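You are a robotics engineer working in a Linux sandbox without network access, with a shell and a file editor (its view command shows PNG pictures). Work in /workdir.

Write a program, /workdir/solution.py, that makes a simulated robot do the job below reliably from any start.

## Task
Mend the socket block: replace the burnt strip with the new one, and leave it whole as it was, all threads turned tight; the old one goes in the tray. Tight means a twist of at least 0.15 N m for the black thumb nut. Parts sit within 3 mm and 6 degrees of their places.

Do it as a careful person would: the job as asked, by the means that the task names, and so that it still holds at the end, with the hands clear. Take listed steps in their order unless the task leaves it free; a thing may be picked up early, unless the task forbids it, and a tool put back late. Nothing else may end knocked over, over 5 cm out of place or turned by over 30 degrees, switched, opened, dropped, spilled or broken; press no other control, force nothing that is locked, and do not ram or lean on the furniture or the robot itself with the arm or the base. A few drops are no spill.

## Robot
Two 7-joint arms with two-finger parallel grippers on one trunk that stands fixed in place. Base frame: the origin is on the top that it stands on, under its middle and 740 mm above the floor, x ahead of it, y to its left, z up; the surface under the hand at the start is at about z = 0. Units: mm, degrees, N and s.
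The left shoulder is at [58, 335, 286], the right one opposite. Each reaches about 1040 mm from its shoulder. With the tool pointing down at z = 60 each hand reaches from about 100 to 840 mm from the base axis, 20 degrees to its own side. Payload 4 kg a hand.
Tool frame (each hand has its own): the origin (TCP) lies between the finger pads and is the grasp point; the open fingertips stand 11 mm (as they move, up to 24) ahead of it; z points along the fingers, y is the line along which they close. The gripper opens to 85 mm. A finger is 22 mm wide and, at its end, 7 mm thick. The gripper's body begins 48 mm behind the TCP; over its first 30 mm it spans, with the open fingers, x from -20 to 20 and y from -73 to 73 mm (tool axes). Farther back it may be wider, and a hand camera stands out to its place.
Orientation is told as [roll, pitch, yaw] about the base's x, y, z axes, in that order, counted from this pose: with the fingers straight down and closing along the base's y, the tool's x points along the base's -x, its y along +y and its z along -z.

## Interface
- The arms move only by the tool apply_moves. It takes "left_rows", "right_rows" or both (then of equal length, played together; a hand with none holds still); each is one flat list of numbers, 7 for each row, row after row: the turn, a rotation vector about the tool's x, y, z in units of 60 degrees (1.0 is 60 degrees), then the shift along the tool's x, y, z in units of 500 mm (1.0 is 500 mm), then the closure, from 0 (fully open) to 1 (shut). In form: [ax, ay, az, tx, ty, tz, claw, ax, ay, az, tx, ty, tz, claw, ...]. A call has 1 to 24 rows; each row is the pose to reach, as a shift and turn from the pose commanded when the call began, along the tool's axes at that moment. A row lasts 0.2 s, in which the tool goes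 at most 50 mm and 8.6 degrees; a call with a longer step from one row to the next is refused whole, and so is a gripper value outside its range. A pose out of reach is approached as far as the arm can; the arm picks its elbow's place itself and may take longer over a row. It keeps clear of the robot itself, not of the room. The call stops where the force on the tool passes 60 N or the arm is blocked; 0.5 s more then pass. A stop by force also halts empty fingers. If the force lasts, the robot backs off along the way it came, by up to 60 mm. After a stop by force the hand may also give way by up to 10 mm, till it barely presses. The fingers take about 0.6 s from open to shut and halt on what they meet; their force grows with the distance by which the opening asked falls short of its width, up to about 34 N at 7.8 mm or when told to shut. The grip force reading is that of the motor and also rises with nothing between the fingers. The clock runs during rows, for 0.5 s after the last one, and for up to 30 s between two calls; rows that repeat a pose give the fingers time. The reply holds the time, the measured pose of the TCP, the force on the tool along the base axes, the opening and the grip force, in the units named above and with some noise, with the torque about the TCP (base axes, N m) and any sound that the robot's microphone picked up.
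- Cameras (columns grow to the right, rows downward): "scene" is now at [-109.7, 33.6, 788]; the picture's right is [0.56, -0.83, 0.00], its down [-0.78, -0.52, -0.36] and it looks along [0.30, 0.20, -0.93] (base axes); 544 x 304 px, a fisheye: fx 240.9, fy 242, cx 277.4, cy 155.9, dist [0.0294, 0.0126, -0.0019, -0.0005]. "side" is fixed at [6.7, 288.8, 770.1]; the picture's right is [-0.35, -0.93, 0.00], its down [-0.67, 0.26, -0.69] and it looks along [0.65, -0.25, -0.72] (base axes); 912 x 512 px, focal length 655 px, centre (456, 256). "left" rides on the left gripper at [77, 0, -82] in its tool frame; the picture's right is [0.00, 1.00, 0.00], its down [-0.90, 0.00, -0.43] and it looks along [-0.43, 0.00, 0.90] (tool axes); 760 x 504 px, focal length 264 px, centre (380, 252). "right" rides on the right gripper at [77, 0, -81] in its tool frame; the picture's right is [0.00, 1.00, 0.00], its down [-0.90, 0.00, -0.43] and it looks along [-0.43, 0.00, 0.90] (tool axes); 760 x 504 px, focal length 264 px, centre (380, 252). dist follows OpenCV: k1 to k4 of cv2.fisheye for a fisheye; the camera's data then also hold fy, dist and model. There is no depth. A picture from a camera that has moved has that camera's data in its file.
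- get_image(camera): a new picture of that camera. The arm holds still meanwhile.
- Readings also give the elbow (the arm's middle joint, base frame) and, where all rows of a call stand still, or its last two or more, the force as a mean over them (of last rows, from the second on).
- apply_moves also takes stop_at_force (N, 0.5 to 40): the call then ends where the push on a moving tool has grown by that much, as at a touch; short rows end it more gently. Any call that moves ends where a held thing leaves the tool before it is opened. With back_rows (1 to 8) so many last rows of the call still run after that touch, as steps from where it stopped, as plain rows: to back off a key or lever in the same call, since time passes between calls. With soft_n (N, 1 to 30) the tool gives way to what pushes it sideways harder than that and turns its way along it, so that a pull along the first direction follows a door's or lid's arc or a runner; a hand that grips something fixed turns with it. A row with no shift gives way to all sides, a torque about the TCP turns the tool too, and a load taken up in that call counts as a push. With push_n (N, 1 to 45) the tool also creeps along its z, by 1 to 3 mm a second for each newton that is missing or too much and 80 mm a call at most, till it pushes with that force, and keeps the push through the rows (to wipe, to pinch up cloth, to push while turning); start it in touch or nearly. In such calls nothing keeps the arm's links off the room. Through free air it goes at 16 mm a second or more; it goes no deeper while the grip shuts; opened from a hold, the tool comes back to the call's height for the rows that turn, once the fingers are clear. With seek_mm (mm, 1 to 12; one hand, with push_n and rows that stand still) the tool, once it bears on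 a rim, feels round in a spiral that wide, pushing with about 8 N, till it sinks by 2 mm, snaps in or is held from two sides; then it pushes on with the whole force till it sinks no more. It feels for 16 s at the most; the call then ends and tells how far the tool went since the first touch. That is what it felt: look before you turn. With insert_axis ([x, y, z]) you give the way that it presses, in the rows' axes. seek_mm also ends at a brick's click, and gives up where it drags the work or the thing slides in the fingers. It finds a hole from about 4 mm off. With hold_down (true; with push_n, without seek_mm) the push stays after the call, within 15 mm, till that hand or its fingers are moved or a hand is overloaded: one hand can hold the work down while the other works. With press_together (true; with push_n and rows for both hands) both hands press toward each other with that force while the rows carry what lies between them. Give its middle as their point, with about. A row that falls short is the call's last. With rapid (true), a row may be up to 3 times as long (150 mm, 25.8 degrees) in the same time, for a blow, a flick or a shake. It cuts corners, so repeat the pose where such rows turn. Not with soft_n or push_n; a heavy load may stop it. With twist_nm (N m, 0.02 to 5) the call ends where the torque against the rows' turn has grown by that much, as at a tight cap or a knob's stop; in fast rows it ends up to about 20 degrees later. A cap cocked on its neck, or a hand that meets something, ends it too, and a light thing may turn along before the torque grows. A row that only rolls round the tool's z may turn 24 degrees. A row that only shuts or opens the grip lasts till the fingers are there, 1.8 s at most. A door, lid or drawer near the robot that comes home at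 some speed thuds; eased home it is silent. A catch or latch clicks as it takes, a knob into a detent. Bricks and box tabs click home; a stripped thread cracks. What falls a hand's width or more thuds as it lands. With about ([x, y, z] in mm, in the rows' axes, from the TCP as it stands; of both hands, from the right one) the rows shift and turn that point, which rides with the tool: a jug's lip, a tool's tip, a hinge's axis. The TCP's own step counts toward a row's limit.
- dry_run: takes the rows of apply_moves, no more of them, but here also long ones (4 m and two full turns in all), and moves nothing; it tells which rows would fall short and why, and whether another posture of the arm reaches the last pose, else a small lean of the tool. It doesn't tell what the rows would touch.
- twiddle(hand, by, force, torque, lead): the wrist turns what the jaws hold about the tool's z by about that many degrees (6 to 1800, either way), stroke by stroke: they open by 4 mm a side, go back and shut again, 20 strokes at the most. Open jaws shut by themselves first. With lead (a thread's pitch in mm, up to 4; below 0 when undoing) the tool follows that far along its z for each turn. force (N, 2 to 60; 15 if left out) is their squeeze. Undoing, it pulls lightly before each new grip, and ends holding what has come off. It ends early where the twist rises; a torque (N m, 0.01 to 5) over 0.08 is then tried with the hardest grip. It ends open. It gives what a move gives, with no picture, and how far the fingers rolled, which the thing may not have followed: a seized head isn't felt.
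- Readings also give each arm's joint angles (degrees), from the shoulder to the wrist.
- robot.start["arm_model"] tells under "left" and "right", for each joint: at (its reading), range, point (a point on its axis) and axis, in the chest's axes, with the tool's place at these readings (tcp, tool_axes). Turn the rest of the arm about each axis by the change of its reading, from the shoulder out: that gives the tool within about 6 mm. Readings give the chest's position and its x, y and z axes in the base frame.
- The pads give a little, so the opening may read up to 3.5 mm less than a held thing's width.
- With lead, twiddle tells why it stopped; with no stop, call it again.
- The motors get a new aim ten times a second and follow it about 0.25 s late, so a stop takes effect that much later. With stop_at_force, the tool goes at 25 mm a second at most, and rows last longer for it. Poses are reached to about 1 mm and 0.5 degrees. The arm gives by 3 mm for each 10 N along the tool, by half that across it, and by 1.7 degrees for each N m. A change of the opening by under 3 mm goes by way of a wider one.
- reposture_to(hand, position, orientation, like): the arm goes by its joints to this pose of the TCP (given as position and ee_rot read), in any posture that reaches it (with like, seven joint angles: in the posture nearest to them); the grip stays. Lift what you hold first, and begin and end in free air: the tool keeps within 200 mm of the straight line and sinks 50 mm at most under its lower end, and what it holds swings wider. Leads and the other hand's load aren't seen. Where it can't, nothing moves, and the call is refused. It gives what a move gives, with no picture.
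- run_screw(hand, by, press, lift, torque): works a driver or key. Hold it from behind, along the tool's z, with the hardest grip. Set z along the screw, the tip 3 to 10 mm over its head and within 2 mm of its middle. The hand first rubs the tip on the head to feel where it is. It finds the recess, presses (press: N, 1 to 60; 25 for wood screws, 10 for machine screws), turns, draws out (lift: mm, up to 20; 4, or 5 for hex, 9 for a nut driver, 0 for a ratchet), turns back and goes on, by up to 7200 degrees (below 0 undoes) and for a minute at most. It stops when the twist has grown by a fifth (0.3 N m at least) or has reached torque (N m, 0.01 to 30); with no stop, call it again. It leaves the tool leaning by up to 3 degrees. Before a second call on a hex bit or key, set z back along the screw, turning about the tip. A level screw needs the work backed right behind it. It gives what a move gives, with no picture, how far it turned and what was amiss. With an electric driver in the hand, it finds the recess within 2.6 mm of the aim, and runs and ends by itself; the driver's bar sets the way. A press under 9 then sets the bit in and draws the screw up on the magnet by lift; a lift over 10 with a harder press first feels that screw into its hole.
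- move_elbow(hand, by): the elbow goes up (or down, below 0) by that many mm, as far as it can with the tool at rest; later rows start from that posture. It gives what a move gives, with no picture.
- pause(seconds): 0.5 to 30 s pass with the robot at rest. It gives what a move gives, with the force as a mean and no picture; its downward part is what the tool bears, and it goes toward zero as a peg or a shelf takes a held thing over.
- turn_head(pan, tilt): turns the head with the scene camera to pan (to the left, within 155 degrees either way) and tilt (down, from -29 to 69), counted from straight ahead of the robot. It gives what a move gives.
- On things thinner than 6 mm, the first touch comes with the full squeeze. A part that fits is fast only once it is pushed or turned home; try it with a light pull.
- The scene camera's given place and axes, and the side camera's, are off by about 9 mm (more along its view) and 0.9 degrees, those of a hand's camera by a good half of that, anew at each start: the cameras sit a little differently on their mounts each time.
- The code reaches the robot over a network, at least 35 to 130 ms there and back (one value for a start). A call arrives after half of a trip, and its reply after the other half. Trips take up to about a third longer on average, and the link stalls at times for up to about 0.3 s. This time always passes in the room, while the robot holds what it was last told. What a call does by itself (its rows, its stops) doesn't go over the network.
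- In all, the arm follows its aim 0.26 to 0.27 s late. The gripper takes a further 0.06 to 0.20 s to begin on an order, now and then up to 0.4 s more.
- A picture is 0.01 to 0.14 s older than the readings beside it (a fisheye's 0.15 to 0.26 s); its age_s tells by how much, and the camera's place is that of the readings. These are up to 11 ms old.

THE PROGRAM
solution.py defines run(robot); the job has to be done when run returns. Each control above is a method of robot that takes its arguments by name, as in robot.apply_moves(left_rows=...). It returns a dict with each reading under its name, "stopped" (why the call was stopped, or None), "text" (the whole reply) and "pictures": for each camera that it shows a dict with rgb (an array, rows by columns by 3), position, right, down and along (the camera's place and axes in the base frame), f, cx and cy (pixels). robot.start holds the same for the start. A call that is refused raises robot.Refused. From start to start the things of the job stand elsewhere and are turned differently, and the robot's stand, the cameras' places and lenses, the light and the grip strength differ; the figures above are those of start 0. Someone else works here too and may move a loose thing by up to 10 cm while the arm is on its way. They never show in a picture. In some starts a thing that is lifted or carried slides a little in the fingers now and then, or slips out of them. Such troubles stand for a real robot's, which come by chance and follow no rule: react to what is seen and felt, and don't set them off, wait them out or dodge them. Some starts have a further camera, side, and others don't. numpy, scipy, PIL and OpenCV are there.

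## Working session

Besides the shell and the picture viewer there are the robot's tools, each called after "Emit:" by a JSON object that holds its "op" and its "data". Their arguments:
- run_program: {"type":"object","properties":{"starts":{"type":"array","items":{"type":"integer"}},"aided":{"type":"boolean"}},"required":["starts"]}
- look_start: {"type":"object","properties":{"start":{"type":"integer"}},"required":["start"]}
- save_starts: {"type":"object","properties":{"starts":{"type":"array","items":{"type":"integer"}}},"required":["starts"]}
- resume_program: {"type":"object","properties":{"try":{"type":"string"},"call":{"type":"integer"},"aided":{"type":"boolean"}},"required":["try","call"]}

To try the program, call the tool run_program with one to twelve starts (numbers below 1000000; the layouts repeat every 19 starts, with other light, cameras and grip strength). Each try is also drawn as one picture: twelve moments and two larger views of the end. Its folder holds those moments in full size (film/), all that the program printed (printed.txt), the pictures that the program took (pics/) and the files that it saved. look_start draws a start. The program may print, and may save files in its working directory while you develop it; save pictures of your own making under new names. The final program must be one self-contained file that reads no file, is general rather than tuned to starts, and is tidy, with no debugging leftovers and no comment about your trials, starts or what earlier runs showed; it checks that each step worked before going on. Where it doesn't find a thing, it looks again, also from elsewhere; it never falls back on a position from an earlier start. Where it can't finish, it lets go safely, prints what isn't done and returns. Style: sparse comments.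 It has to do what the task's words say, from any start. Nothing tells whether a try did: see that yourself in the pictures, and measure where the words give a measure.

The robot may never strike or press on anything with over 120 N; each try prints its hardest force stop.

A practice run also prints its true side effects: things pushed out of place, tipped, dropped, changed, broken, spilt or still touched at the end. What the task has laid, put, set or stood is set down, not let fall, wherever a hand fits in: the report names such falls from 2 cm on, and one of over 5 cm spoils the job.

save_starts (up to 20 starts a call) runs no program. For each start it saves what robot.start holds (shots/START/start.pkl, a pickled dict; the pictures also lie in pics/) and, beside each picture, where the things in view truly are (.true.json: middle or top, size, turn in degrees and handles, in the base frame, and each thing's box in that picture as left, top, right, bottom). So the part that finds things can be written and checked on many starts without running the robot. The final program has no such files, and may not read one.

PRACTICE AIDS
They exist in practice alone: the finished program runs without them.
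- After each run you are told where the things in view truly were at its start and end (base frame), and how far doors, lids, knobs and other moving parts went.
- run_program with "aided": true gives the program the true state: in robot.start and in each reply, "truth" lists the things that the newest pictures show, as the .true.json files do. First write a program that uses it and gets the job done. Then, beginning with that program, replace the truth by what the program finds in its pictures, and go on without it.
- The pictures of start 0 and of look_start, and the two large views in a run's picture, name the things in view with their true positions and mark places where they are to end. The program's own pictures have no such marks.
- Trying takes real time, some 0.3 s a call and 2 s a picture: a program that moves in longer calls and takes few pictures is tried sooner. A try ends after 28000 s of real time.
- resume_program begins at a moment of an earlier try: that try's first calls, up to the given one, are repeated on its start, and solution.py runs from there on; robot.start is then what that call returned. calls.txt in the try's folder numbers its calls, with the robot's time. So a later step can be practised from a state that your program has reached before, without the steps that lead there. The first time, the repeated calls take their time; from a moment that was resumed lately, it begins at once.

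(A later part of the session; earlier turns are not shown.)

```bash
cd /workdir && sed -n 420,720p src/d_job.py
```

```text
            away = UP * 35 - grip.R[:, 2] * 20
            start = self.posture(arm, grip.moved(away), solids, 4)
            descent = start is not None and arm.trace(start, between(grip.moved(away), grip, 10))
            if not descent or self.gap(arm, descent[-1], solids) < 0:
                continue
            held = grip.inverse() @ strip
            load, ends = placed(held, NEW.balls), []
            heading = bearing(grip.R[:, 1]) + 90
            for cost, stage in stages:
                end = self.tool_for(NEW, held, stage, heading)
                turn = abs(wrap(stage.heading - strip.heading, 180))
                ends.append((cost + .3 * norm(end.p - grip.p) + .5 * turn, end))
            ends = ((cost, end) for cost, end in sorted(ends, key=lambda entry: entry[0]) if arm.reaches(end)
                    and all(solid.gap(placed(end, hand_balls(30))) > 4 for solid in solids[2:]))
            for _, (cost, end) in zip(range(12), ends):
                if self.lowest_way(arm, descent[-1], grip, end, load, solids):
                    plans.append((cost, arm, grip, point, opening, away, start, end))
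                    break
            if plans and plans[-1][0] < 400:
                break
        return min(plans, key=lambda plan: plan[0])[1:] if plans else None

    def fetch_strip(self):
        """Brings the new strip to where the worker can take it upright."""
        for _ in range(5):
            self.locate(self.new)
            if self.choose_grip(self.new, self.new.pose, self.block @ self.new.home):
                return
            self.rest(self.worker)
            plan = self.plan_fetch()
            if plan is None:
                raise Setback('neither hand can get at the new strip')
            arm, grip, point, opening, away, start, end = plan
            note('fetch', arm.side, grip.p, bearing(grip.R[:, 1]) + 90, 'lean', np.degrees(np.arccos(-grip.R[2, 2])), opening, start, 'to', end.p, bearing(end.R[:, 1]) + 90)
            self.reach_for(arm, grip, opening, away, start)
            self.close_on(arm, self.new, point)
            self.set_down(arm, end)
            self.rest(self.helper)
        raise Setback('the new strip is still out of reach')

    # ---- the thumb nuts

    def plan_strokes(self, nut):
        """The lean, middle heading and half sweep of the longest strokes that the arm can give the nut."""
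        arm, point = self.worker, self.block.at(nut.home.p)
        middle, best = arm.azimuth(point), None
        solids = [solid for name, solid in self.solids.items() if name == 'leaflet']
        for lean in (0, 20, 28):
            q = arm.solve(pinch(point + UP * 25, middle, lean, NUT.clear, NUT.held))
            for half in (150, 120, 90, 70, 60, 55, 50, 45, 40, 30) if q is not None else ():
                ways = [self.stroke(point + UP * 25, lean, middle, middle + side * half, 0, 8) for side in (-1, 1)]
                if all(self.passes(arm, arm.trace(q, way), solids, margin=15) for way in ways):
                    best = (lean, middle, half) if best is None or half > best[2] + 15 else best
                    break
        if best is None:
            raise Stuck('a thumb nut is out of reach')
        return best

    @staticmethod
    def stroke(point, lean, start, end, rise, step):
        n = int(np.ceil(abs(end - start) / step))
        return [pinch(point + UP * rise * k / n, start + (end - start) * k / n, lean, NUT.clear, NUT.held)
                for k in range(1, n + 1)]

    def unscrew(self, nut):
        arm, point = self.worker, nut.pose.p.copy()
        lean, middle, half = self.plan_strokes(nut)
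        note('strokes', lean, middle, half)
        start, end, lead = middle - half, middle + half, PITCH * half / 180
        step = 8 if lean else 22
        arm.opening = NUT.opening
        self.travel(arm, pinch(point + UP * 25, middle, lean, NUT.clear, NUT.held))
        arm.play(self.stroke(point + UP * 25, lean, middle, start, 0, step))
        arm.settle(pinch(point, start, lean, NUT.clear, NUT.held), .8, 8)
        risen = 0.
        while risen < 2 * THREAD:
            here = point + UP * min(risen, THREAD)
            nut.pose = flat(here, start)
            self.close_on(arm, nut, here)
            self.load = None
            arm.play(self.stroke(here, lean, start, end, 0 if risen > THREAD or not lean else lead, step))
            risen += lead
            note('undo', round(risen, 2), arm.pose.p, arm.force, arm.torque)
            if risen > THREAD + .1:
                low = arm.aim
                arm.shift(UP * 4, 2, rest=3)
                note('pull', arm.pose.p, arm.force)
                if arm.force[2] > -1.5:
                    self.load = nut
                    return
                arm.go(low)
            arm.grip(NUT.opening)
            here = point + UP * min(risen, THREAD)
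            arm.go(pinch(here, end, lean, NUT.clear, NUT.held)) if not lean else None
            arm.play(self.stroke(here, lean, end, start, 0, step))
        raise Setback('a thumb nut does not come off')

    def screw_on(self, nut, lean, middle, half):
        arm = self.worker
        point = self.block.at(nut.home.p)
        start, end, lead = middle + half, middle - half, PITCH * half / 180
        fast = 8 if lean else 22
        left, heading = THREAD, bearing(arm.aim.R[:, 1]) + 90
        heading = middle + wrap(heading - middle)
        self.load = None
        while left > -THREAD:
            here = point + UP * max(left, 0)
            close = left - lead < 1.
            way = self.stroke(here, lean, heading, end, -lead * (lean > 0 and left > 0), 5 if close else fast)
            met = arm.play(way, twist_nm=.12)
            note('do', round(left, 2), met, bearing(arm.pose.R[:, 1]) + 90, arm.pose.p, arm.force, arm.torque, self.rig.last['stopped'])
            if met:
                for k in range(12):
                    arm.go(arm.aim.turned(-3, point), rest=2)
                    note('   creep', bearing(arm.pose.R[:, 1]) + 90, arm.force, arm.torque, arm.width, self.rig.last.get('heard'))
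                    if arm.torque[2] > .3:
                        break
                nut.pose = flat(point)
                arm.grip(NUT.opening)
                self.back_off(arm)
                return
            left -= PITCH * (heading - end) / 360
            arm.grip(NUT.opening)
            here = point + UP * max(left, 0)
            arm.go(pinch(here, end, lean, NUT.clear, NUT.held)) if not lean else None
            arm.play(self.stroke(here, lean, end, start, 0, fast))
            arm.grip(0.)
            heading = start
        raise Setback('a thumb nut does not draw tight')

    def remove_nut(self, nut):
        self.locate(nut)
        if norm((nut.pose.p - self.block.at(nut.home.p))[:2]) < 5:
            self.unscrew(nut)
        else:
            self.take(nut, nut.spot)
        self.park(nut)

    def fit_nut(self, nut):
        arm = self.worker
        lean, middle, half = self.plan_strokes(nut)
        self.locate(nut)
        target = (self.block @ nut.home).moved(UP * THREAD)
        self.take(nut, target, (lean,))
        end = self.tool_for(NUT, self.held, target, middle)
        self.carry(arm, end)
        self.lower_into_place(end, 9, 3)
        self.screw_on(nut, lean, middle, half)

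    # ---- cover, outlets and strips

    def remove_cover(self):
        self.locate(self.cover)
        self.take(self.cover, self.cover.spot)
        self.park(self.cover)

    def hold_pose(self, u, heading, lean):
        z, width = (STUD_TOP - 11, 6) if u in STUDS else (OUTLET_TOP, 0)
        return pinch(self.block.at((u + (0 if u in STUDS else -2), 0, z)), self.block.heading + heading, lean, 0, width, 180)

    def plan_hold(self, u, outlet):
        """The helper's pose and posture on the block that leave the worker the most room."""
        worker, helper = self.worker, self.helper
        grip = self.choose_grip(outlet, outlet.pose, outlet.spot)[0]
        there = self.tool_for(OUTLET, grip.inverse() @ outlet.pose, outlet.spot, self.block.heading)
        postures = [worker.solve(pose) for pose in (grip, grip.moved(UP * 45), there.moved(UP * 45), there)]
        balls = np.vstack([worker.balls(q, OUTLET.opening) for q in postures if q is not None])
        solids = [self.solids[name] for name in ('table', 'leaflet', 'tray')]
        options = []
        for heading, lean, swivel in product((-20, -10, 0, 10, 20), (30, 38), (-30, -15, 0, 15, 30)):
            pose = self.hold_pose(u, heading, lean)
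            q = helper.solve(pose, swivel)
            if q is not None and helper.solve(pose.moved(UP * 30), swivel) is not None:
                own = helper.balls(q, 20)
                room = min(apart(own[:25], balls), 60) + min(apart(own, balls), 30)
                if min(solid.gap(own) for solid in solids) > 10 and self.wall.gap(own) > 0:
                    options.append((room - .05 * abs(swivel) - .05 * abs(heading), heading, lean, swivel, apart(own[:25], balls), apart(own, balls)))
        if not options:
            raise Stuck('the other hand can not hold the block down')
        best = max(options)
        note('hold', best)
        return self.hold_pose(u, best[1], best[2]), best[3]

    def hold_block(self, u, outlet):
        arm = self.helper
        pose, swivel = self.plan_hold(u, outlet)
        arm.grip(20. if u in STUDS else 0.)
        above = pose.moved(UP * 30)
        self.travel(arm, above, arm.solve(above, swivel))
        arm.settle(pose.moved(UP * 14), 1.)
        if u in STUDS:
            arm.go(arm.corrected(pose), 4, stop_at_force=5)
            arm.grip(0.)
            if not 2 < arm.width < 10:
                raise Setback('the other hand missed the stud')
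        elif not arm.go(arm.corrected(pose.moved(-UP * 5)), 3, stop_at_force=3):
            raise Setback('the other hand did not find the block')
        arm.play([arm.aim] * 4, push_n=12, hold_down=True, insert_axis=(-UP @ arm.aim.R).tolist())
        note('holding', arm.pose.p - pose.p, arm.force, arm.width, arm.q)
        arm.aim = arm.pose
        self.holding = u

    def release_block(self):
        if self.holding is not None:
            if self.holding in STUDS:
                self.helper.grip(20.)
            self.holding = None
            self.helper.shift(UP * 30 - self.helper.aim.R[:, 2] * 10, 15)

    def remove_outlet(self, outlet):
        arm = self.worker
        u = OUTLETS[-1] if outlet is not self.outlets[-1] else STUDS[-1]
        if not self.at_home(outlet):
            self.release_block()
            self.rest(self.helper)
            self.locate(outlet)
        elif self.holding != u:
            self.release_block()
            self.travel(arm, pinch(outlet.spot.p + UP * 60, self.block.heading, 0, 0, 40))
            self.hold_block(u, outlet)
        self.take(outlet, outlet.spot)
        self.rig.heard = ''
        arm.shift(UP * 6, 2, rest=3)
        note('pulled', arm.force, self.rig.heard, self.helper.force)
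        self.eyes.shoot(self.helper, 'helper')
        if arm.force[2] < -2:
            arm.shift(-UP * 6, 2)
            raise Setback('an outlet does not come off')
        self.park(outlet)

    def remove_outlets(self):
        self.check_base()
        for outlet in self.outlets:
            self.attempt(self.locate, outlet)
        for outlet in self.outlets:
            self.attempt(self.remove_outlet, outlet)
        self.release_block()
        self.rest(self.helper)

    def discard_strip(self):
        shot = self.view(self.tray.p, 240, self.block.heading, (17, 0, 35), tag='tray')
        self.note_tray(self.eyes.tray([shot], self.block))
        self.check_base()
        self.locate(self.burnt)
        target = self.tray.moved(UP * TRAY_FLOOR)
        self.take(self.burnt, target)
        self.set_down(self.worker, self.tool_for(BURNT, self.held, target, self.block.heading))

    def fit(self, part, above, force):
        self.fetch_strip() if part is self.new else self.locate(part)
        target = self.block @ part.home
        self.take(part, target)
        end = self.tool_for(part.kind, self.held, target, self.block.heading)
        self.carry(self.worker, end)
        self.rig.heard = ''
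        self.lower_into_place(end, above, force)
        self.let_go(self.worker, 22 if part is self.new else None)
        self.locate(part)
        if not self.at_home(part):
            raise Setback(f'the {part.kind.name} is not in its place')

    def mend(self):
        self.survey()
        self.attempt(self.fetch_strip)
        for part in (*self.outlets, *self.nuts, self.cover):
            self.choose_spot(part)
        for nut in self.nuts:
            self.attempt(self.remove_nut, nut)
        self.attempt(self.remove_cover)
        self.remove_outlets()
        self.attempt(self.discard_strip)
        self.check_base()
        self.attempt(self.fit, self.new, 12, 5)
        for outlet in self.outlets:
            self.attempt(self.fit, outlet, 8, 8)
        self.check_base()
        self.attempt(self.fit, self.cover, 39, 5)
        for nut in reversed(self.nuts):
            self.attempt(self.fit_nut, nut)
        self.check_base()
        self.rest(self.worker)


def run(robot):
    job = Job(robot)
    global note
    def note(*a): print('%.0f' % job.rig.last['t'], *a, flush=True)
    try:
        job.mend()
    except (Stuck, Setback) as reason:
        print('Not done:', reason)
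        raise
```

```bash
cd /workdir && cat dev/fake.py dev/allfake.sh dev/mont.py; ls runs/013_start19 runs/013_start19/pics | head -150; cat runs/013_start19/printed.txt | head -250
```

```text
"""Kinematic stand-in for the robot: checks the planning on all layouts without the simulator."""
import sys,pickle,json,glob,time,types
import numpy as np
src=''.join(open(f'/workdir/src/{f}.py').read() for f in ('a_core','b_parts','c_truth','d_job'))
G={}; exec(compile(src,'sol','exec'),G); globals().update({k:v for k,v in G.items() if not k.startswith('__')})
def truth(s):
    seen={}
    for f in glob.glob(f'/workdir/shots/{s}/pics/*.true.json'):
        for t in json.load(open(f))['things']:
            if 'centre' in t: seen[(t['name'],tuple(t['centre']))]=t
    T=list(seen.values())
    if not any('block leaflet' in t['name'] for t in T): T.append(dict(name='socket block leaflet',centre=[700,-285,133],size=[420,193,265],yaw=180,foot_top_z=[0,265]))
    return T
class Fake:
    class Refused(Exception): pass
    def __init__(s,n):
        s.start=pickle.load(open(f'/workdir/shots/{n}/start.pkl','rb')); s.T=truth(n); s.start['truth']=s.T
        s.C={k:Chain(s.start,k) for k in ('left','right')}; s.q={k:np.array(s.start[k+'_joint angles']) for k in s.C}
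        s.w={k:85. for k in s.C}; s.t=0; s.job=None; s.width=None; s.swings=0; s.cmd={}; s.pics=0
    def reply(s,stopped=None):
        r=dict(stopped=stopped,t=s.t)
        for k,C in s.C.items():
            P=C.forward(s.q[k])[0]
            r.update({k+'_position':P.p,k+'_ee_rot':Rotation.from_matrix(P.R@LEVEL).as_euler('xyz',degrees=True),k+'_joint angles':s.q[k],k+'_gripper_width':s.w[k],k+'_finger_force':0,k+'_wrist_force':[0,0,0],k+'_wrist_torque':[0,0,.4]})
        return r
    def apply_moves(s,left_rows=None,right_rows=None,**kw):
        k='left' if left_rows else 'right'; rows=np.array(left_rows or right_rows).reshape(-1,7); C=s.C[k]; P=C.forward(s.q[k])[0]
        way=[P@Pose(r[3:6]*500,spin(r[:3]*60)) for r in rows]; stopped=None
        fr=sys._getframe(1); names=[]; loc={}
        while fr: names.append(fr.f_code.co_name); loc={**fr.f_locals,**loc}; fr=fr.f_back
        if 'stop_at_force' in kw and 'reach_for' not in names and not ('hold_block' in names and loc['u'] in STUDS):
            way=[way[-1].moved(UP*(8 if 'set_down' in names else 5))]; stopped='touch'
        if 'twist_nm' in kw and loc['left']<.3: way=way[:1]; stopped='twist'
        prev=P
        for p in way:
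            if not stopped:
                rv=rotvec(prev.R.T@p.R); assert norm(p.p-prev.p)<50.5 and (norm(rv)<8.7 or (norm(rv[:2])<1 and norm(rv)<24)),(names[:6],rv,p.p-prev.p)
            qs=C.trace(s.q[k],between(prev,p,20,8))
            if qs is None: print('   !! cannot follow',names[2:6],s.q[k]); break
            s.t+=max(.2,np.abs(qs[-1]-s.q[k]).max()/55); s.q[k]=qs[-1]; prev=p
        s.t+=.65
        w=85*(1-rows[-1,6])
        if w<1 and s.cmd.get(k,85)>1: w=loc['part'].kind.held if 'close_on' in names else 25 if 'screw_on' in names else 6 if loc.get('u') in STUDS else 0
        elif w<1: w=s.w[k]
        s.w[k]=w; s.cmd[k]=85*(1-rows[-1,6])
        return s.reply(stopped)
    def reposture_to(s,hand,position,orientation,like):
        s.t+=2+np.abs(s.q[hand]-like).max()/40; s.q[hand]=np.array(like); s.swings+=1; return s.reply()
    def get_image(s,camera):
        s.pics+=1
        T=[t for t in s.T if 'leaflet' in t['name'] or 'tray' in t['name']] if s.job.parts else s.T
        for p in s.job.parts: T=T+[dict(name=NAMES[p.kind.name],centre=p.pose.p,size=p.kind.size,yaw=p.pose.heading,foot_top_z=[p.pose.p[2],p.pose.p[2]+p.kind.size[2]])]
        return dict(truth=T)
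if __name__=='__main__':
    import os; os.chdir('/tmp'); verbose='-v' in sys.argv
    for n in [int(a) for a in sys.argv[1:] if a!='-v']:
        f=Fake(n); job=f.job=Job(f); t=time.time()
        G['note']=lambda *a: print('  %.0f'%f.t,*a) if verbose or a[0] in ('fetch','strokes','hold','spot') else None
        try: job.mend(); print(n,'OK',end=' ')
        except (Stuck,Setback) as e: print(n,'FAILED',e,end=' ')
        print('sim %.0f s, swings %d, pics %d, cpu %.0f'%(f.t,f.swings,f.pics,time.time()-t))
cd /workdir
(python3 dev/fake.py 0 1 2 3 4 5 6 7 8 9 > /tmp/f1.txt 2>&1 & python3 dev/fake.py 10 11 12 13 14 15 16 17 18 > /tmp/f2.txt 2>&1; wait); cat /tmp/f1.txt /tmp/f2.txt | grep -v -E "spot|strokes|hold \(" | sed -E 's/np.float64//g; s/([0-9]\.[0-9])[0-9]+/\1/g; s/  */ /g' | cut -c1-200
import sys
from PIL import Image, ImageOps
import numpy as np
def mont(files,out,cols=2,scale=1,gain=1.5,crop=None):
    ims=[Image.open(f).convert('RGB') for f in files]
    if crop: ims=[i.crop(crop) for i in ims]
    w=int(max(i.width for i in ims)*scale);h=int(max(i.height for i in ims)*scale)
    W=Image.new('RGB',(w*cols,h*((len(ims)+cols-1)//cols)))
    for k,i in enumerate(ims):
        i=i.resize((int(i.width*scale),int(i.height*scale)),Image.LANCZOS)
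        i=Image.fromarray(np.clip(np.array(i)*float(gain),0,255).astype('uint8'))
        W.paste(i,(k%cols*w,k//cols*h))
    W.save(out)
if __name__=='__main__':
    import argparse
    a=argparse.ArgumentParser();a.add_argument('f',nargs='+');a.add_argument('-o',default='pics/m.png');a.add_argument('-c',type=int,default=2);a.add_argument('-s',type=float,default=1);a.add_argument('-g',type=float,default=1.5);a.add_argument('--crop')
    a=a.parse_args();mont(a.f,a.o,a.c,a.s,a.g,a.crop and tuple(map(int,a.crop.split(','))))
runs/013_start19:
calls.txt
film
film.png
log.pkl
pics
printed.txt
solution.py

runs/013_start19/pics:
000_left.json
000_left.png
000_right.json
000_right.png
000_scene.json
000_scene.png
000_side.json
000_side.png
005_left.json
005_left.png
007_left.json
007_left.png
009_left.json
009_left.png
012_left.json
012_left.png
014_left.json
014_left.png
017_left.json
017_left.png
019_left.json
019_left.png
030_left.json
030_left.png
034_left.json
034_left.png
045_left.json
045_left.png
047_left.json
047_left.png
146_left.json
146_left.png
150_left.json
150_left.png
156_left.json
156_left.png
206_left.json
206_left.png
209_left.json
209_left.png
217_left.json
217_left.png
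226_left.json
226_left.png
229_left.json
229_left.png
235_left.json
235_left.png
237_left.json
237_left.png
240_left.json
240_left.png
242_left.json
242_left.png
261_right.json
261_right.png
263_left.json
263_left.png
266_left.json
266_left.png
277_right.json
277_right.png
279_left.json
279_left.png
283_left.json
283_left.png
308_right.json
308_right.png
310_left.json
310_left.png
313_left.json
313_left.png
322_left.json
322_left.png
324_left.json
324_left.png
326_left.json
326_left.png
335_left.json
335_left.png
339_left.json
339_left.png
345_left.json
345_left.png
347_left.json
347_left.png
359_left.json
359_left.png
366_left.json
366_left.png
378_left.json
378_left.png
380_left.json
380_left.png
392_left.json
392_left.png
395_left.json
395_left.png
405_left.json
405_left.png
407_left.json
407_left.png
415_left.json
415_left.png
419_left.json
419_left.png
425_left.json
425_left.png
427_left.json
427_left.png
435_left.json
435_left.png
442_left.json
442_left.png
469_left.json
469_left.png
475_left.json
475_left.png
484_left.json
484_left.png
492_left.json
492_left.png
504_left.json
504_left.png
506_left.json
506_left.png
508_left.json
508_left.png
518_left.json
518_left.png
526_left.json
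526_left.png
532_left.json
532_left.png
534_left.json
534_left.png
541_left.json
541_left.png
544_left.json
544_left.png
23 located new strip [973. -22.  10.] -85.0 shift 0.0
27 fetch left [955.7  35.   36.2] -35.000000000000014 lean 52.999999999999986 80 [ 11.9  75.1   0.   38.3 -50.2  24.1  62. ] to [631.  -40.   36.2] -4.263256414560601e-14
70 closed new strip [956.5  34.5  40.8] 12.5 held [13.  0. 69.]
72 lifted [954.4  34.2  49.1] [ 0.  -0.2 -0.3] 11.9
78 set down True [-0.5  0.3  4.5] [-0.6  0.2  0.2]
93 located new strip [702. -38.  10.] 1.0 shift 8.6
93 spot outlet 70 130 0.0
93 spot outlet 0 130 0.0
93 spot outlet -70 130 0.0
93 spot thumb nut 130 120 0.0
93 spot thumb nut -130 130 0.0
93 spot cover 0 220 0.0
96 located thumb nut [786.  70.  42.] -0.0 shift 0.0
96 strokes 20 -20.070455300591995 60
102 closed thumb nut [784.5  76.6  71. ] 25.6 held [-3.8  0.  29.5]
106 undo 0.33 [781.1  65.7  71.5] [-1.1 -0.1 -0.3] [-0.1  0.  -0. ]
112 closed thumb nut [785.3  77.6  70.9] 25.7 held [-2.7  0.  29.4]
116 undo 0.67 [780.7  65.1  71.4] [-0.4 -0.6 -0.5] [ 0.   0.1 -0. ]
122 closed thumb nut [785.3  76.2  70.6] 25.4 held [-3.7  0.  28.4]
126 undo 1.0 [781.3  65.1  70.9] [-1.4  1.  -0.4] [-0.1 -0.  -0. ]
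132 closed thumb nut [784.5  76.8  70.9] 24.0 held [-3.1  0.  28.6]
135 undo 1.33 [780.1  64.7  71.3] [-1.8 -0.8 -0.2] [0.1 0.1 0. ]
142 closed thumb nut [785.4  76.   71.8] 25.6 held [-4.   0.  28.8]
145 undo 1.67 [780.3  64.9  72.3] [-2.1  0.5  1.7] [-0.   0.1  0.1]
151 closed thumb nut [785.1  76.6  72.8] 25.8 held [-3.8  0.  29.6]
155 undo 2.0 [780.5  64.6  72.8] [-1.1  1.1  2. ] [ 0. -0.  0.]
161 closed thumb nut [784.   76.   72.5] 23.8 held [-3.8  0.  28.9]
164 undo 2.33 [780.2  64.7  72.9] [-0.1  0.6  0.7] [ 0. -0.  0.]
170 closed thumb nut [784.4  75.7  72.7] 25.8 held [-4.2 -0.  28.7]
174 undo 2.67 [780.6  65.   73. ] [-0.5  0.5 -0.1] [ 0.  -0.  -0.1]
180 closed thumb nut [785.   75.4  72.8] 25.8 held [-4.6  0.  28.3]
183 undo 3.0 [780.7  65.2  73.5] [1.  0.5 1.1] [ 0.1 -0.   0. ]
189 closed thumb nut [784.9  75.9  73.2] 24.0 held [-4.1  0.  28.5]
193 undo 3.33 [780.4  64.9  73.6] [-1.3  1.2  0.2] [0. 0. 0.]
199 closed thumb nut [784.6  75.9  74.7] 25.8 held [-4.3  0.  29.7]
202 undo 3.67 [780.3  65.7  75.1] [-2.5  0.6  3.3] [-0.1  0.   0. ]
209 closed thumb nut [784.8  76.5  74.3] 26.0 held [-3.6  0.  29.2]
212 undo 4.0 [780.3  64.8  74.8] [-2.7  0.2 -0.1] [-0.  -0.   0.1]
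219 closed thumb nut [785.4  75.3  73.9] 24.1 held [-4.6  0.  28. ]
224 undo 4.33 [781.2  65.4  74.5] [-0.6  1.9 -1.1] [-0. -0.  0.]
230 closed thumb nut [785.   75.1  74.1] 25.6 held [-4.5 -0.  27.9]
234 undo 4.67 [780.6  65.3  74.7] [ 5.6 -0.8  0.7] [ 0.1  0.1 -0. ]
240 closed thumb nut [784.3  76.   73.7] 25.7 held [-3.6  0.  27.5]
244 undo 5.0 [780.3  64.9  74.5] [ 2.3 -0.6 -2.9] [-0. -0. -0.]
250 closed thumb nut [785.2  74.9  74.8] 24.2 held [-4.8  0.  27.8]
254 undo 5.33 [780.9  65.5  75. ] [-1.5  3.5  1.1] [-0.1 -0.1 -0. ]
260 closed thumb nut [784.7  75.8  75.9] 25.6 held [-4.2  0.  28.9]
264 undo 5.67 [780.3  64.9  76.3] [-2.1  1.9  1.4] [-0.1 -0.1  0. ]
269 closed thumb nut [784.5  75.4  75.2] 25.8 held [-4.3  0.  27.8]
273 undo 6.0 [780.6  64.9  75.8] [-1.4  3.   0.2] [-0.  -0.   0.1]
279 closed thumb nut [784.8  75.8  76.4] 24.1 held [-4.2 -0.  28.7]
283 undo 6.33 [780.7  64.7  76.6] [1.5 1.4 1.8] [0.1 0.  0. ]
284 pull [780.5  64.5  79.8] [ 0.8  0.4 -0.3]
286 lifted [780.9  64.4  92.7] [-0.1  0.1  0.1] 24.1
292 set down True [ 1.1 -0.6  0.4] [-0.9 -0.5  0.1]
298 located thumb nut [524.  69.  42.] 0.0 shift 1.0
298 strokes 0 -29.74753855412949 150
306 closed thumb nut [523.1  69.1  68.7] 26.2 held [-1.  -0.  26.7]
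311 undo 0.83 [523.4  69.7  69.4] [-0.3  1.3  2.6] [-0.1 -0.   0. ]
318 closed thumb nut [524.5  69.5  69.8] 24.8 held [ 0.3  0.  27. ]
323 undo 1.67 [523.7  68.6  70.4] [-0.4  1.   1.7] [ 0.  -0.3  0. ]
331 closed thumb nut [523.8  69.3  69.7] 25.8 held [-0.3  0.  26. ]
336 undo 2.5 [524.   69.3  70.3] [-1.1 -0.4  2.3] [-0.   0.1  0. ]
344 closed thumb nut [523.7  69.1  70.3] 25.5 held [-0.5 -0.  25.8]
349 undo 3.33 [524.   69.2  71.1] [-1.7  0.  -1.4] [ 0. -0. -0.]
357 closed thumb nut [524.1  69.4  71.8] 24.2 held [ 0.   0.  26.5]
362 undo 4.17 [523.2  69.6  72.8] [-0.8  2.4  1.7] [-0.  -0.1 -0.1]
369 closed thumb nut [524.4  70.   72.4] 25.5 held [ 0.4  0.  26.2]
374 undo 5.0 [523.4  70.   73.1] [ 2.4 -0.4  0.9] [-0.1 -0.1 -0.1]
382 closed thumb nut [524.3  69.3  73.5] 25.7 held [ 0.2 -0.  26.5]
387 undo 5.83 [523.6  69.9  74.5] [ 1.6  2.3 -1.2] [-0.  0.  0.]
395 closed thumb nut [524.1  69.4  74.2] 23.9 held [ 0.   0.  26.4]
400 undo 6.67 [524.3  68.7  74.8] [0.3 0.8 0.3] [ 0. -0. -0.]
401 pull [523.3  69.5  77.9] [ 0.9 -0.4 -0.2]
403 lifted [523.   69.7  86.3] [-0.3  0.1  0. ] 23.9
411 set down True [ 0.4 -0.4  0.2] [ 0.5 -0.4 -0.1]
420 located cover [654.  70.  18.] 0.0 shift 1.0
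428 closed cover [654.   69.2  47.3] 58.2 held [-0.2 -0.  29.3]
430 lifted [654.3  70.   90.3] [ 0.1  0.  -0.6] 58.2
436 set down True [-1.2 -1.3 -0.1] [ 0.5 -0.1 -0.2]
442 base [654.  70.   0.] 0.0
445 located outlet [724.  70.  34.] 0.0 shift 1.0
447 located outlet [654.  70.  34.] 0.0 shift 1.0
448 located outlet [584.  70.  34.] 0.0 shift 1.0
451 hold (89.5, 10, 38, 0, np.float64(69.69010272213237), np.float64(69.69010272213237))
463 holding [ 0.5  0.7 -0.7] [-3.3 -2.1  9.8] 0.1 [ 37.   48.4 -18.4  97.7  90.4  34.9  65.1]
471 closed outlet [724.5  70.2  65.4] 38.1 held [-0.4 -0.  31.4]
473 pulled [ 0.2  0.  -0.2] pop [-2.3 -1.4 12.1]
474 lifted [724.4  70.1  79.1] [-0.4  0.1  0. ] 38.1
479 set down True [ 0.5 -0.2  0.7] [-0.8  0.3  0.4]
490 closed outlet [653.4  70.6  64.6] 37.9 held [ 0.5  0.  30.6]
492 pulled [-0.   0.1 -0.3] pop [-1.1 -0.9 12. ]
493 lifted [652.6  70.4  78.5] [-0.3  0.2  0.3] 37.9
498 set down True [ 1.7 -1.6  0.5] [-0.2  0.   0.6]
503 hold (90.0, 0, 38, 0, np.float64(89.26196685562826), np.float64(43.89312315818175))
514 holding [ 1.4  0.8 -4. ] [-3.3 -4.  10.6] 5.7 [ 45.6  48.9 -17.6 100.1  85.3  43.6  52.9]
524 closed outlet [583.6  70.1  65. ] 37.8 held [ 0.5  0.  31. ]
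525 pulled [-0.   0.6  0.3]  [-2.9 -3.8 12.4]
527 lifted [584.8  69.4  78.8] [-0.1  0.4 -0.2] 37.8
532 set down True [-0.7 -0.3  0.6] [0.2 0.7 0.2]
547 base [656.  70.   0.] 0.0
548 located burnt strip [656.  84.  18.] -0.0 shift 1.0
555 closed burnt strip [621.5  82.8  50.8] 11.8 held [34.4  0.  32.9]
557 lifted [620.5  83.6  75.4] [-0.1 -0.3 -0.1] 11.8
566 set down True [-0.7 -1.   0.1] [-0.1  0.4  0.7]
572 base [657.  69.   0.] 0.0
574 located new strip [702. -38.  10.] 1.0 shift 0.0
585 closed new strip [666.6 -37.9  43.5] 11.9 held [35.5 -0.  33.4]
587 lifted [666.1 -38.8  78.3] [-0.1  0.2 -0.1] 11.9
596 seat (0, 0) [ 1.2 -0.9  4.1] [0.  1.4 0.1] 
602 seat (0, 1.3) [-0.4  1.2  0.1] [ 1.  -0.6 -0.7] 
607 located new strip [657.  84.  18.] 0.0 shift 0.5
609 located outlet [727. 200.   0.] 0.0 shift 1.6
619 closed outlet [726.5 200.1  31.5] 38.1 held [ 0.4  0.  31.5]
621 lifted [724.8 200.2  76.5] [ 0.  -0.1 -0.2] 38.1
626 seat (0, 0) [-0.1  0.3  4.3] [-0.7  0.8  1. ] 
631 seat (0, 1.3) [-1.   1.2 -0.6] [ 0.3 -0.4  0.8] snap
636 located outlet [726.  70.  34.] 0.0 shift 0.6
637 located outlet [659. 198.   0.] -0.0 shift 2.4
643 closed outlet [659.2 198.7  31.5] 37.9 held [-0.1  0.  31.5]
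645 lifted [656.8 198.1  77.1] [-0.1  0.1  0. ] 37.9
652 seat (0, 0) [-0.4  1.3 -1. ] [0.6 0.1 0.7] snap
656 located outlet [656.  70.  34.] -0.0 shift 1.2
658 located outlet [586. 199.   0.] 0.0 shift 1.9
665 closed outlet [585.7 197.8  31.3] 37.7 held [ 0.2  0.  31.3]
668 lifted [585.6 198.3  76.3] [-0.5  0.1 -0.1] 37.7
676 seat (0, 0) [ 0.3 -0.8  5.3] [-1.3  1.6  0. ] 
682 seat (0, 1.3) [-0.8  1.3  3.4] [-2.5 -0.1 -0.2] 
688 seat (0, -1.3) [ 0.8 -1.9  5.9] [ 0.3 -1.   0.3] 
693 seat (1.5, 0) [2.2 0.3 5.8] [0.6 0.  1.2] 
700 seat (-1.5, 0) [-0.8 -0.3  4. ] [0.5 0.8 1. ] 
the outlet does not go into its place; trying again
700 recover [585.9  68.7  69.3] 37.7 [0.5 0.8 1. ]
700 recover [ 388.3 -260.   479. ] 20.0 [-0.2 -0.4 -0.2]
705 located outlet [586.  69.  35.] 0.0 shift 3.0
713 closed outlet [586.1  69.1  66.7] 37.7 held [ 0.1  0.  31.7]
714 lifted [586.3  70.4  74. ] [-0.3  0.2 -0.4] 37.7
722 seat (0, 0) [-0.2 -0.1  4.4] [-0.4 -0.1 -0.4] 
728 seat (0, 1.3) [-0.8  0.8 -0.3] [-0.2 -0.7  0.4] snap
732 located outlet [586.  70.  34.] 0.0 shift 0.4
734 base [657.  69.   0.] 0.0
737 located cover [654. 289.   0.] 0.0 shift 0.4
747 closed cover [653.7 288.5  29. ] 58.0 held [ 0.3  0.  29. ]
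750 lifted [653.  290.3  90. ] [ 0.   0.1 -0.8] 58.0
762 seat (0, 0) [-0.3 -0.4  0. ] [-1.3  0.7  0.8] 
767 located cover [657.  69.  18.] 0.0 shift 0.4
770 located thumb nut [526. 199.   0.] -82.0 shift 1.0
776 closed thumb nut [526.3 199.   27.2] 23.9 held [-0.2  0.  27.2]
779 lifted [525.  198.2  86.2] [-0.2 -0.4 -0.1] 23.9
784 seat (0, 0) [-0.3  0.3  0. ] [-0.6  0.2  0.4] 
787 do 6.0 False 179.6996509329091 [524.8  69.4  74.7] [-6.7  1.5  3.1] [-0.  -0.  -0.1] None
800 do 5.58 False 179.8979056027718 [526.3  69.5  72.8] [ 0.1 -0.2  1.1] [0.1 0.  0. ] None
813 do 4.75 False 179.79790558044175 [526.4  69.5  72.2] [-4.2  0.  -0.2] [ 0.1  0.1 -0. ] None
826 do 3.92 False 179.79930186688148 [526.6  69.8  71.9] [-1.2 -0.6 -0.5] [ 0. -0. -0.] None
838 do 3.08 False 179.8986037422697 [526.   69.5  70.7] [ 0.3 -0.1 -1. ] [-0.   0.1  0. ] None
851 do 2.25 False 179.39965093290908 [526.   69.3  69.8] [-3.1  2.1 -0.1] [0.1 0.1 0. ] None
873 do 1.42 False 179.79930185731143 [525.8  69.5  68.6] [ 0.2  1.  -0.7] [0. 0. 0.] None
893 do 0.58 True 257.3998254669862 [525.8  70.2  68.2] [-1.2  0.7  0.6] [-0.1 -0.2 -0. ] stopped in row 21 (left hand): the torque grew by the amount asked; the commanded pose is now the measured one
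894    creep 254.9998254669862 [-1.1  0.2  0.4] [-0.   0.   0.1] 25.8 None
896    creep 251.8001745330138 [-0.2  0.6 -0.1] [ 0.  -0.   0.1] 25.8 None
898    creep 248.8998254669862 [-1.1  0.6 -1. ] [0.  0.  0.1] 25.8 None
899    creep 246.1001745330138 [-1.3  0.8 -1.3] [0.  0.1 0.2] 25.8 None
900    creep 243.4 [-3.2  0.6 -0.6] [-0.1  0.   0.3] 25.8 None
901    creep 240.20000000000002 [-2.2  1.1 -0.5] [ 0.  -0.   0.3] 26.1 None
902    creep 237.20000000000002 [-2.7  1.1 -0.1] [-0.1  0.   0.3] 26.1 None
904    creep 234.0 [-2.6  0.6 -0.3] [-0.  -0.1  0.2] 26.1 None
905    creep 230.99965093290908 [-3.3  0.1 -0.4] [0.1 0.1 0.1] 26.1 None
906    creep 227.99965093290905 [-3.7  1.2 -0.2] [-0.1 -0.1  0.1] 25.5 None
907    creep 225.1001745330138 [-3.   1.  -0.8] [0.  0.  0.1] 25.5 None
908    creep 222.09982546698618 [-2.6  1.3  0. ] [0.  0.1 0.1] 25.2 None
917 located thumb nut [786. 189.   0.] 53.0 shift 0.6
924 closed thumb nut [779.  190.1  29.1] 23.8 held [-3.4  0.  29.8]
927 lifted [779.8 190.1  88.7] [0.1 0.1 0.1] 23.8
933 seat (0, 0) [-0.2  0.2 -0.3] [0.1 0.7 0.8] 
936 do 6.0 False -80.1 [786.6  76.2  77. ] [-1.5 -1.3  0.3] [ 0.   0.  -0.1] None
946 do 5.82 False -80.1 [786.7  75.5  76.2] [0.  0.1 0.6] [-0.1  0.  -0. ] None
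955 do 5.49 False -80.36774782763834 [786.8  76.1  75.3] [-3.4  0.1 -0.3] [0. 0. 0.] None
965 do 5.15 False -80.26840427399395 [786.7  76.4  75.1] [-1.7  0.6 -1.2] [ 0.   0.1 -0.1] None
975 do 4.82 False -80.26741929439666 [786.9  76.3  75.2] [-2.6  2.1  2.3] [0.1 0.1 0. ] None
984 do 4.49 False -80.33338071604112 [786.9  76.1  73.7] [-2.2  0.  -2.3] [ 0. -0. -0.] None
994 do 4.15 False -80.33549711683617 [787.   76.9  74.2] [-1.5  0.2 -0.6] [-0.  0. -0.] None
1004 do 3.82 False -80.10260687098656 [787.1  76.5  73. ] [-2.3 -0.1  0.4] [0. 0. 0.] None
1014 do 3.49 False -80.36741929439668 [786.9  75.8  72.4] [-3.5  2.   0.3] [ 0.1 -0.1 -0. ] None
1024 do 3.15 False -79.93370955618124 [786.6  77.   73.3] [-1.8  1.4  0. ] [ 0.   0.  -0.1] None
1034 do 2.82 False -80.23370955618122 [786.7  76.9  72.5] [ 0.  -0.1  1.6] [0.  0.1 0. ] None
1043 do 2.49 False -80.3680761545042 [787.1  77.1  72.8] [-3.9  0.   0.9] [ 0.  -0.1 -0. ] None
1054 do 2.15 False -80.33370955618122 [785.7  77.   71.9] [-2.7  3.1  1.3] [ 0.2 -0.1 -0. ] None
1063 do 1.82 False -80.23403798557891 [787.   75.8  72.1] [-1.6 -0.9  2.5] [-0.1  0.1 -0. ] None
1073 do 1.49 False -80.50162219819165 [787.3  76.2  71.8] [-5.1  0.6  2.5] [-0. -0. -0.] None
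1085 do 1.15 False -80.20211469012585 [787.1  75.7  70.4] [-1.3 -0.5  0.5] [ 0.   0.1 -0. ] None
1097 do 0.82 False -80.30359029349128 [786.4  75.3  72.1] [-2.6  1.2  3.8] [0.1 0.2 0. ] None
1108 do 0.49 False -80.43387382247312 [786.3  74.5  71.9] [-1.1 -0.2  2.5] [ 0. -0. -0.] None
1118 do 0.15 True -26.797393129013457 [782.5  71.6  71.5] [-0.1  0.3  1.1] [ 0.   0.  -0.1] stopped in row 14 (left hand): the torque grew by the amount asked; the commanded pose is now the measured one
1120    creep -29.26318998001571 [-0.1 -0.   0.6] [ 0.1 -0.1  0. ] 24.0 None
1121    creep -32.16253415261406 [0.4 0.4 2.1] [ 0.1 -0.   0.2] 24.0 None
1122    creep -35.16253415261407 [-0.3 -0.2  2.9] [ 0.  -0.2  0.1] 24.0 None
1123    creep -38.196409706508774 [-0.8  0.1  2.6] [ 0.  -0.   0.2] 24.0 None
1125    creep -40.896409706508734 [ 0.4 -0.3  2.9] [-0.   0.   0.2] 24.0 None
1126    creep -43.99591846786052 [-0.1 -0.1  2.5] [-0.   0.2  0.2] 24.0 None
1127    creep -47.03126781489186 [ 1.5 -0.9  1.8] [-0.1 -0.1  0.2] 24.0 None
1128    creep -49.69999999999999 [-0.3 -1.6  1.7] [-0.  -0.2  0.4] 24.0 None
1134 base [657.  69.   0.] 0.0
```

```bash
cd /workdir && python3 dev/mont.py runs/013_start19/pics/{005,007,009,012,014,017}_left.png -c 2 -s 1 -g 1.5 -o pics/m.png && cat runs/013_start19/pics/005_left.json && python3 -c "
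import pickle
L=pickle.load(open('runs/013_start19/log.pkl','rb'))
for i,l in enumerate(L): print(i,l['tag'],l['cam'],len(l['truth']),end=' | ')
print()
for t in L[2]['truth']: print(t)
"
```

```text
{"position": [549.1, 109.7, 362.8], "right": [-0.0006, -1.0, 0.0013], "down": [-0.9956, 0.0007, 0.0943], "along": [-0.0943, -0.0012, -0.9956], "f": 264.5, "cx": 380.0, "cy": 252.0, "age_s": 0.023}0 survey left 10 | 1 survey left 11 | 2 survey left 11 | 3 survey left 11 | 4 survey left 11 | 5 survey left 11 | 6 locate new strip left 10 | 7 lifted new strip left 10 | 8 before setting new strip left 11 | 9 locate new strip left 11 | 10 locate thumb nut left 11 | 11 lifted thumb nut left 11 | 12 before setting thumb nut left 9 | 13 locate thumb nut left 11 | 14 lifted thumb nut left 11 | 15 before setting thumb nut left 10 | 16 locate cover left 11 | 17 lifted cover left 13 | 18 before setting cover left 10 | 19 base left 13 | 20 locate outlet left 13 | 21 locate outlet left 13 | 22 locate outlet left 13 | 23 helper right 13 | 24 lifted outlet left 13 | 25 before setting outlet left 13 | 26 helper right 13 | 27 lifted outlet left 13 | 28 before setting outlet left 13 | 29 helper right 13 | 30 lifted outlet left 13 | 31 before setting outlet left 13 | 32 tray left 13 | 33 base left 13 | 34 locate burnt strip left 13 | 35 lifted burnt strip left 13 | 36 before setting burnt strip left 12 | 37 base left 13 | 38 locate new strip left 13 | 39 lifted new strip left 13 | 40 before seating new strip left 13 | 41 locate new strip left 13 | 42 locate outlet left 12 | 43 lifted outlet left 12 | 44 before seating outlet left 13 | 45 locate outlet left 13 | 46 locate outlet left 12 | 47 lifted outlet left 12 | 48 before seating outlet left 13 | 49 locate outlet left 13 | 50 locate outlet left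 12 | 51 lifted outlet left 12 | 52 before seating outlet left 13 | 53 recover left 13 | 54 locate outlet left 13 | 55 lifted outlet left 13 | 56 before seating outlet left 13 | 57 locate outlet left 13 | 58 base left 13 | 59 locate cover left 11 | 60 lifted cover left 11 | 61 before seating cover left 13 | 62 locate cover left 13 | 63 locate thumb nut left 12 | 64 lifted thumb nut left 12 | 65 before seating thumb nut left 13 | 66 locate thumb nut left 11 | 67 lifted thumb nut left 11 | 68 before seating thumb nut left 13 | 69 base left 13 | 
{'name': 'new strip', 'centre': [973.0, -22.0, 18.0], 'size': [200.0, 12.0, 15.0], 'yaw': 95.0, 'tilt': 0, 'foot_top_z': [10.0, 25.0]}
{'name': 'orange block cover', 'centre': [655.0, 70.0, 30.0], 'size': [300.0, 58.0, 24.0], 'yaw': 180.0, 'tilt': 0, 'foot_top_z': [18.0, 42.0]}
{'name': 'white outlet', 'centre': [725.0, 70.0, 43.0], 'size': [50.0, 46.0, 18.0], 'yaw': 180.0, 'tilt': 0, 'foot_top_z': [34.0, 52.0]}
{'name': 'white outlet', 'centre': [655.0, 70.0, 43.0], 'size': [50.0, 46.0, 18.0], 'yaw': 180.0, 'tilt': 0, 'foot_top_z': [34.0, 52.0]}
{'name': 'white outlet', 'centre': [585.0, 70.0, 43.0], 'size': [50.0, 46.0, 18.0], 'yaw': 180.0, 'tilt': 0, 'foot_top_z': [34.0, 52.0]}
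{'name': 'black thumb nut', 'centre': [786.0, 70.0, 49.0], 'size': [26.0, 26.0, 15.0], 'yaw': -180.0, 'tilt': 0, 'foot_top_z': [42.0, 57.0]}
{'name': 'black thumb nut', 'centre': [524.0, 70.0, 49.0], 'size': [26.0, 26.0, 15.0], 'yaw': -180.0, 'tilt': 0, 'foot_top_z': [42.0, 57.0]}
{'name': 'grey socket block base', 'centre': [630.0, 92.0, 32.0], 'size': [350.0, 101.0, 45.0], 'yaw': 180.0, 'tilt': 0, 'foot_top_z': [9.0, 54.0]}
{'name': 'plywood repair board', 'centre': [655.0, 10.0, 8.0], 'size': [820.0, 280.0, 16.0], 'yaw': -180.0, 'tilt': 0, 'foot_top_z': [0.0, 16.0]}
{'name': 'tray', 'centre': [372.0, -68.0, 21.0], 'size': [240.0, 85.0, 22.0], 'yaw': -180.0, 'tilt': 0, 'foot_top_z': [10.0, 32.0]}
{'name': 'socket block leaflet', 'centre': [739.0, -283.0, 133.0], 'size': [420.0, 193.0, 265.0], 'yaw': -171.0, 'tilt': 0, 'foot_top_z': [0.0, 265.0]}
```

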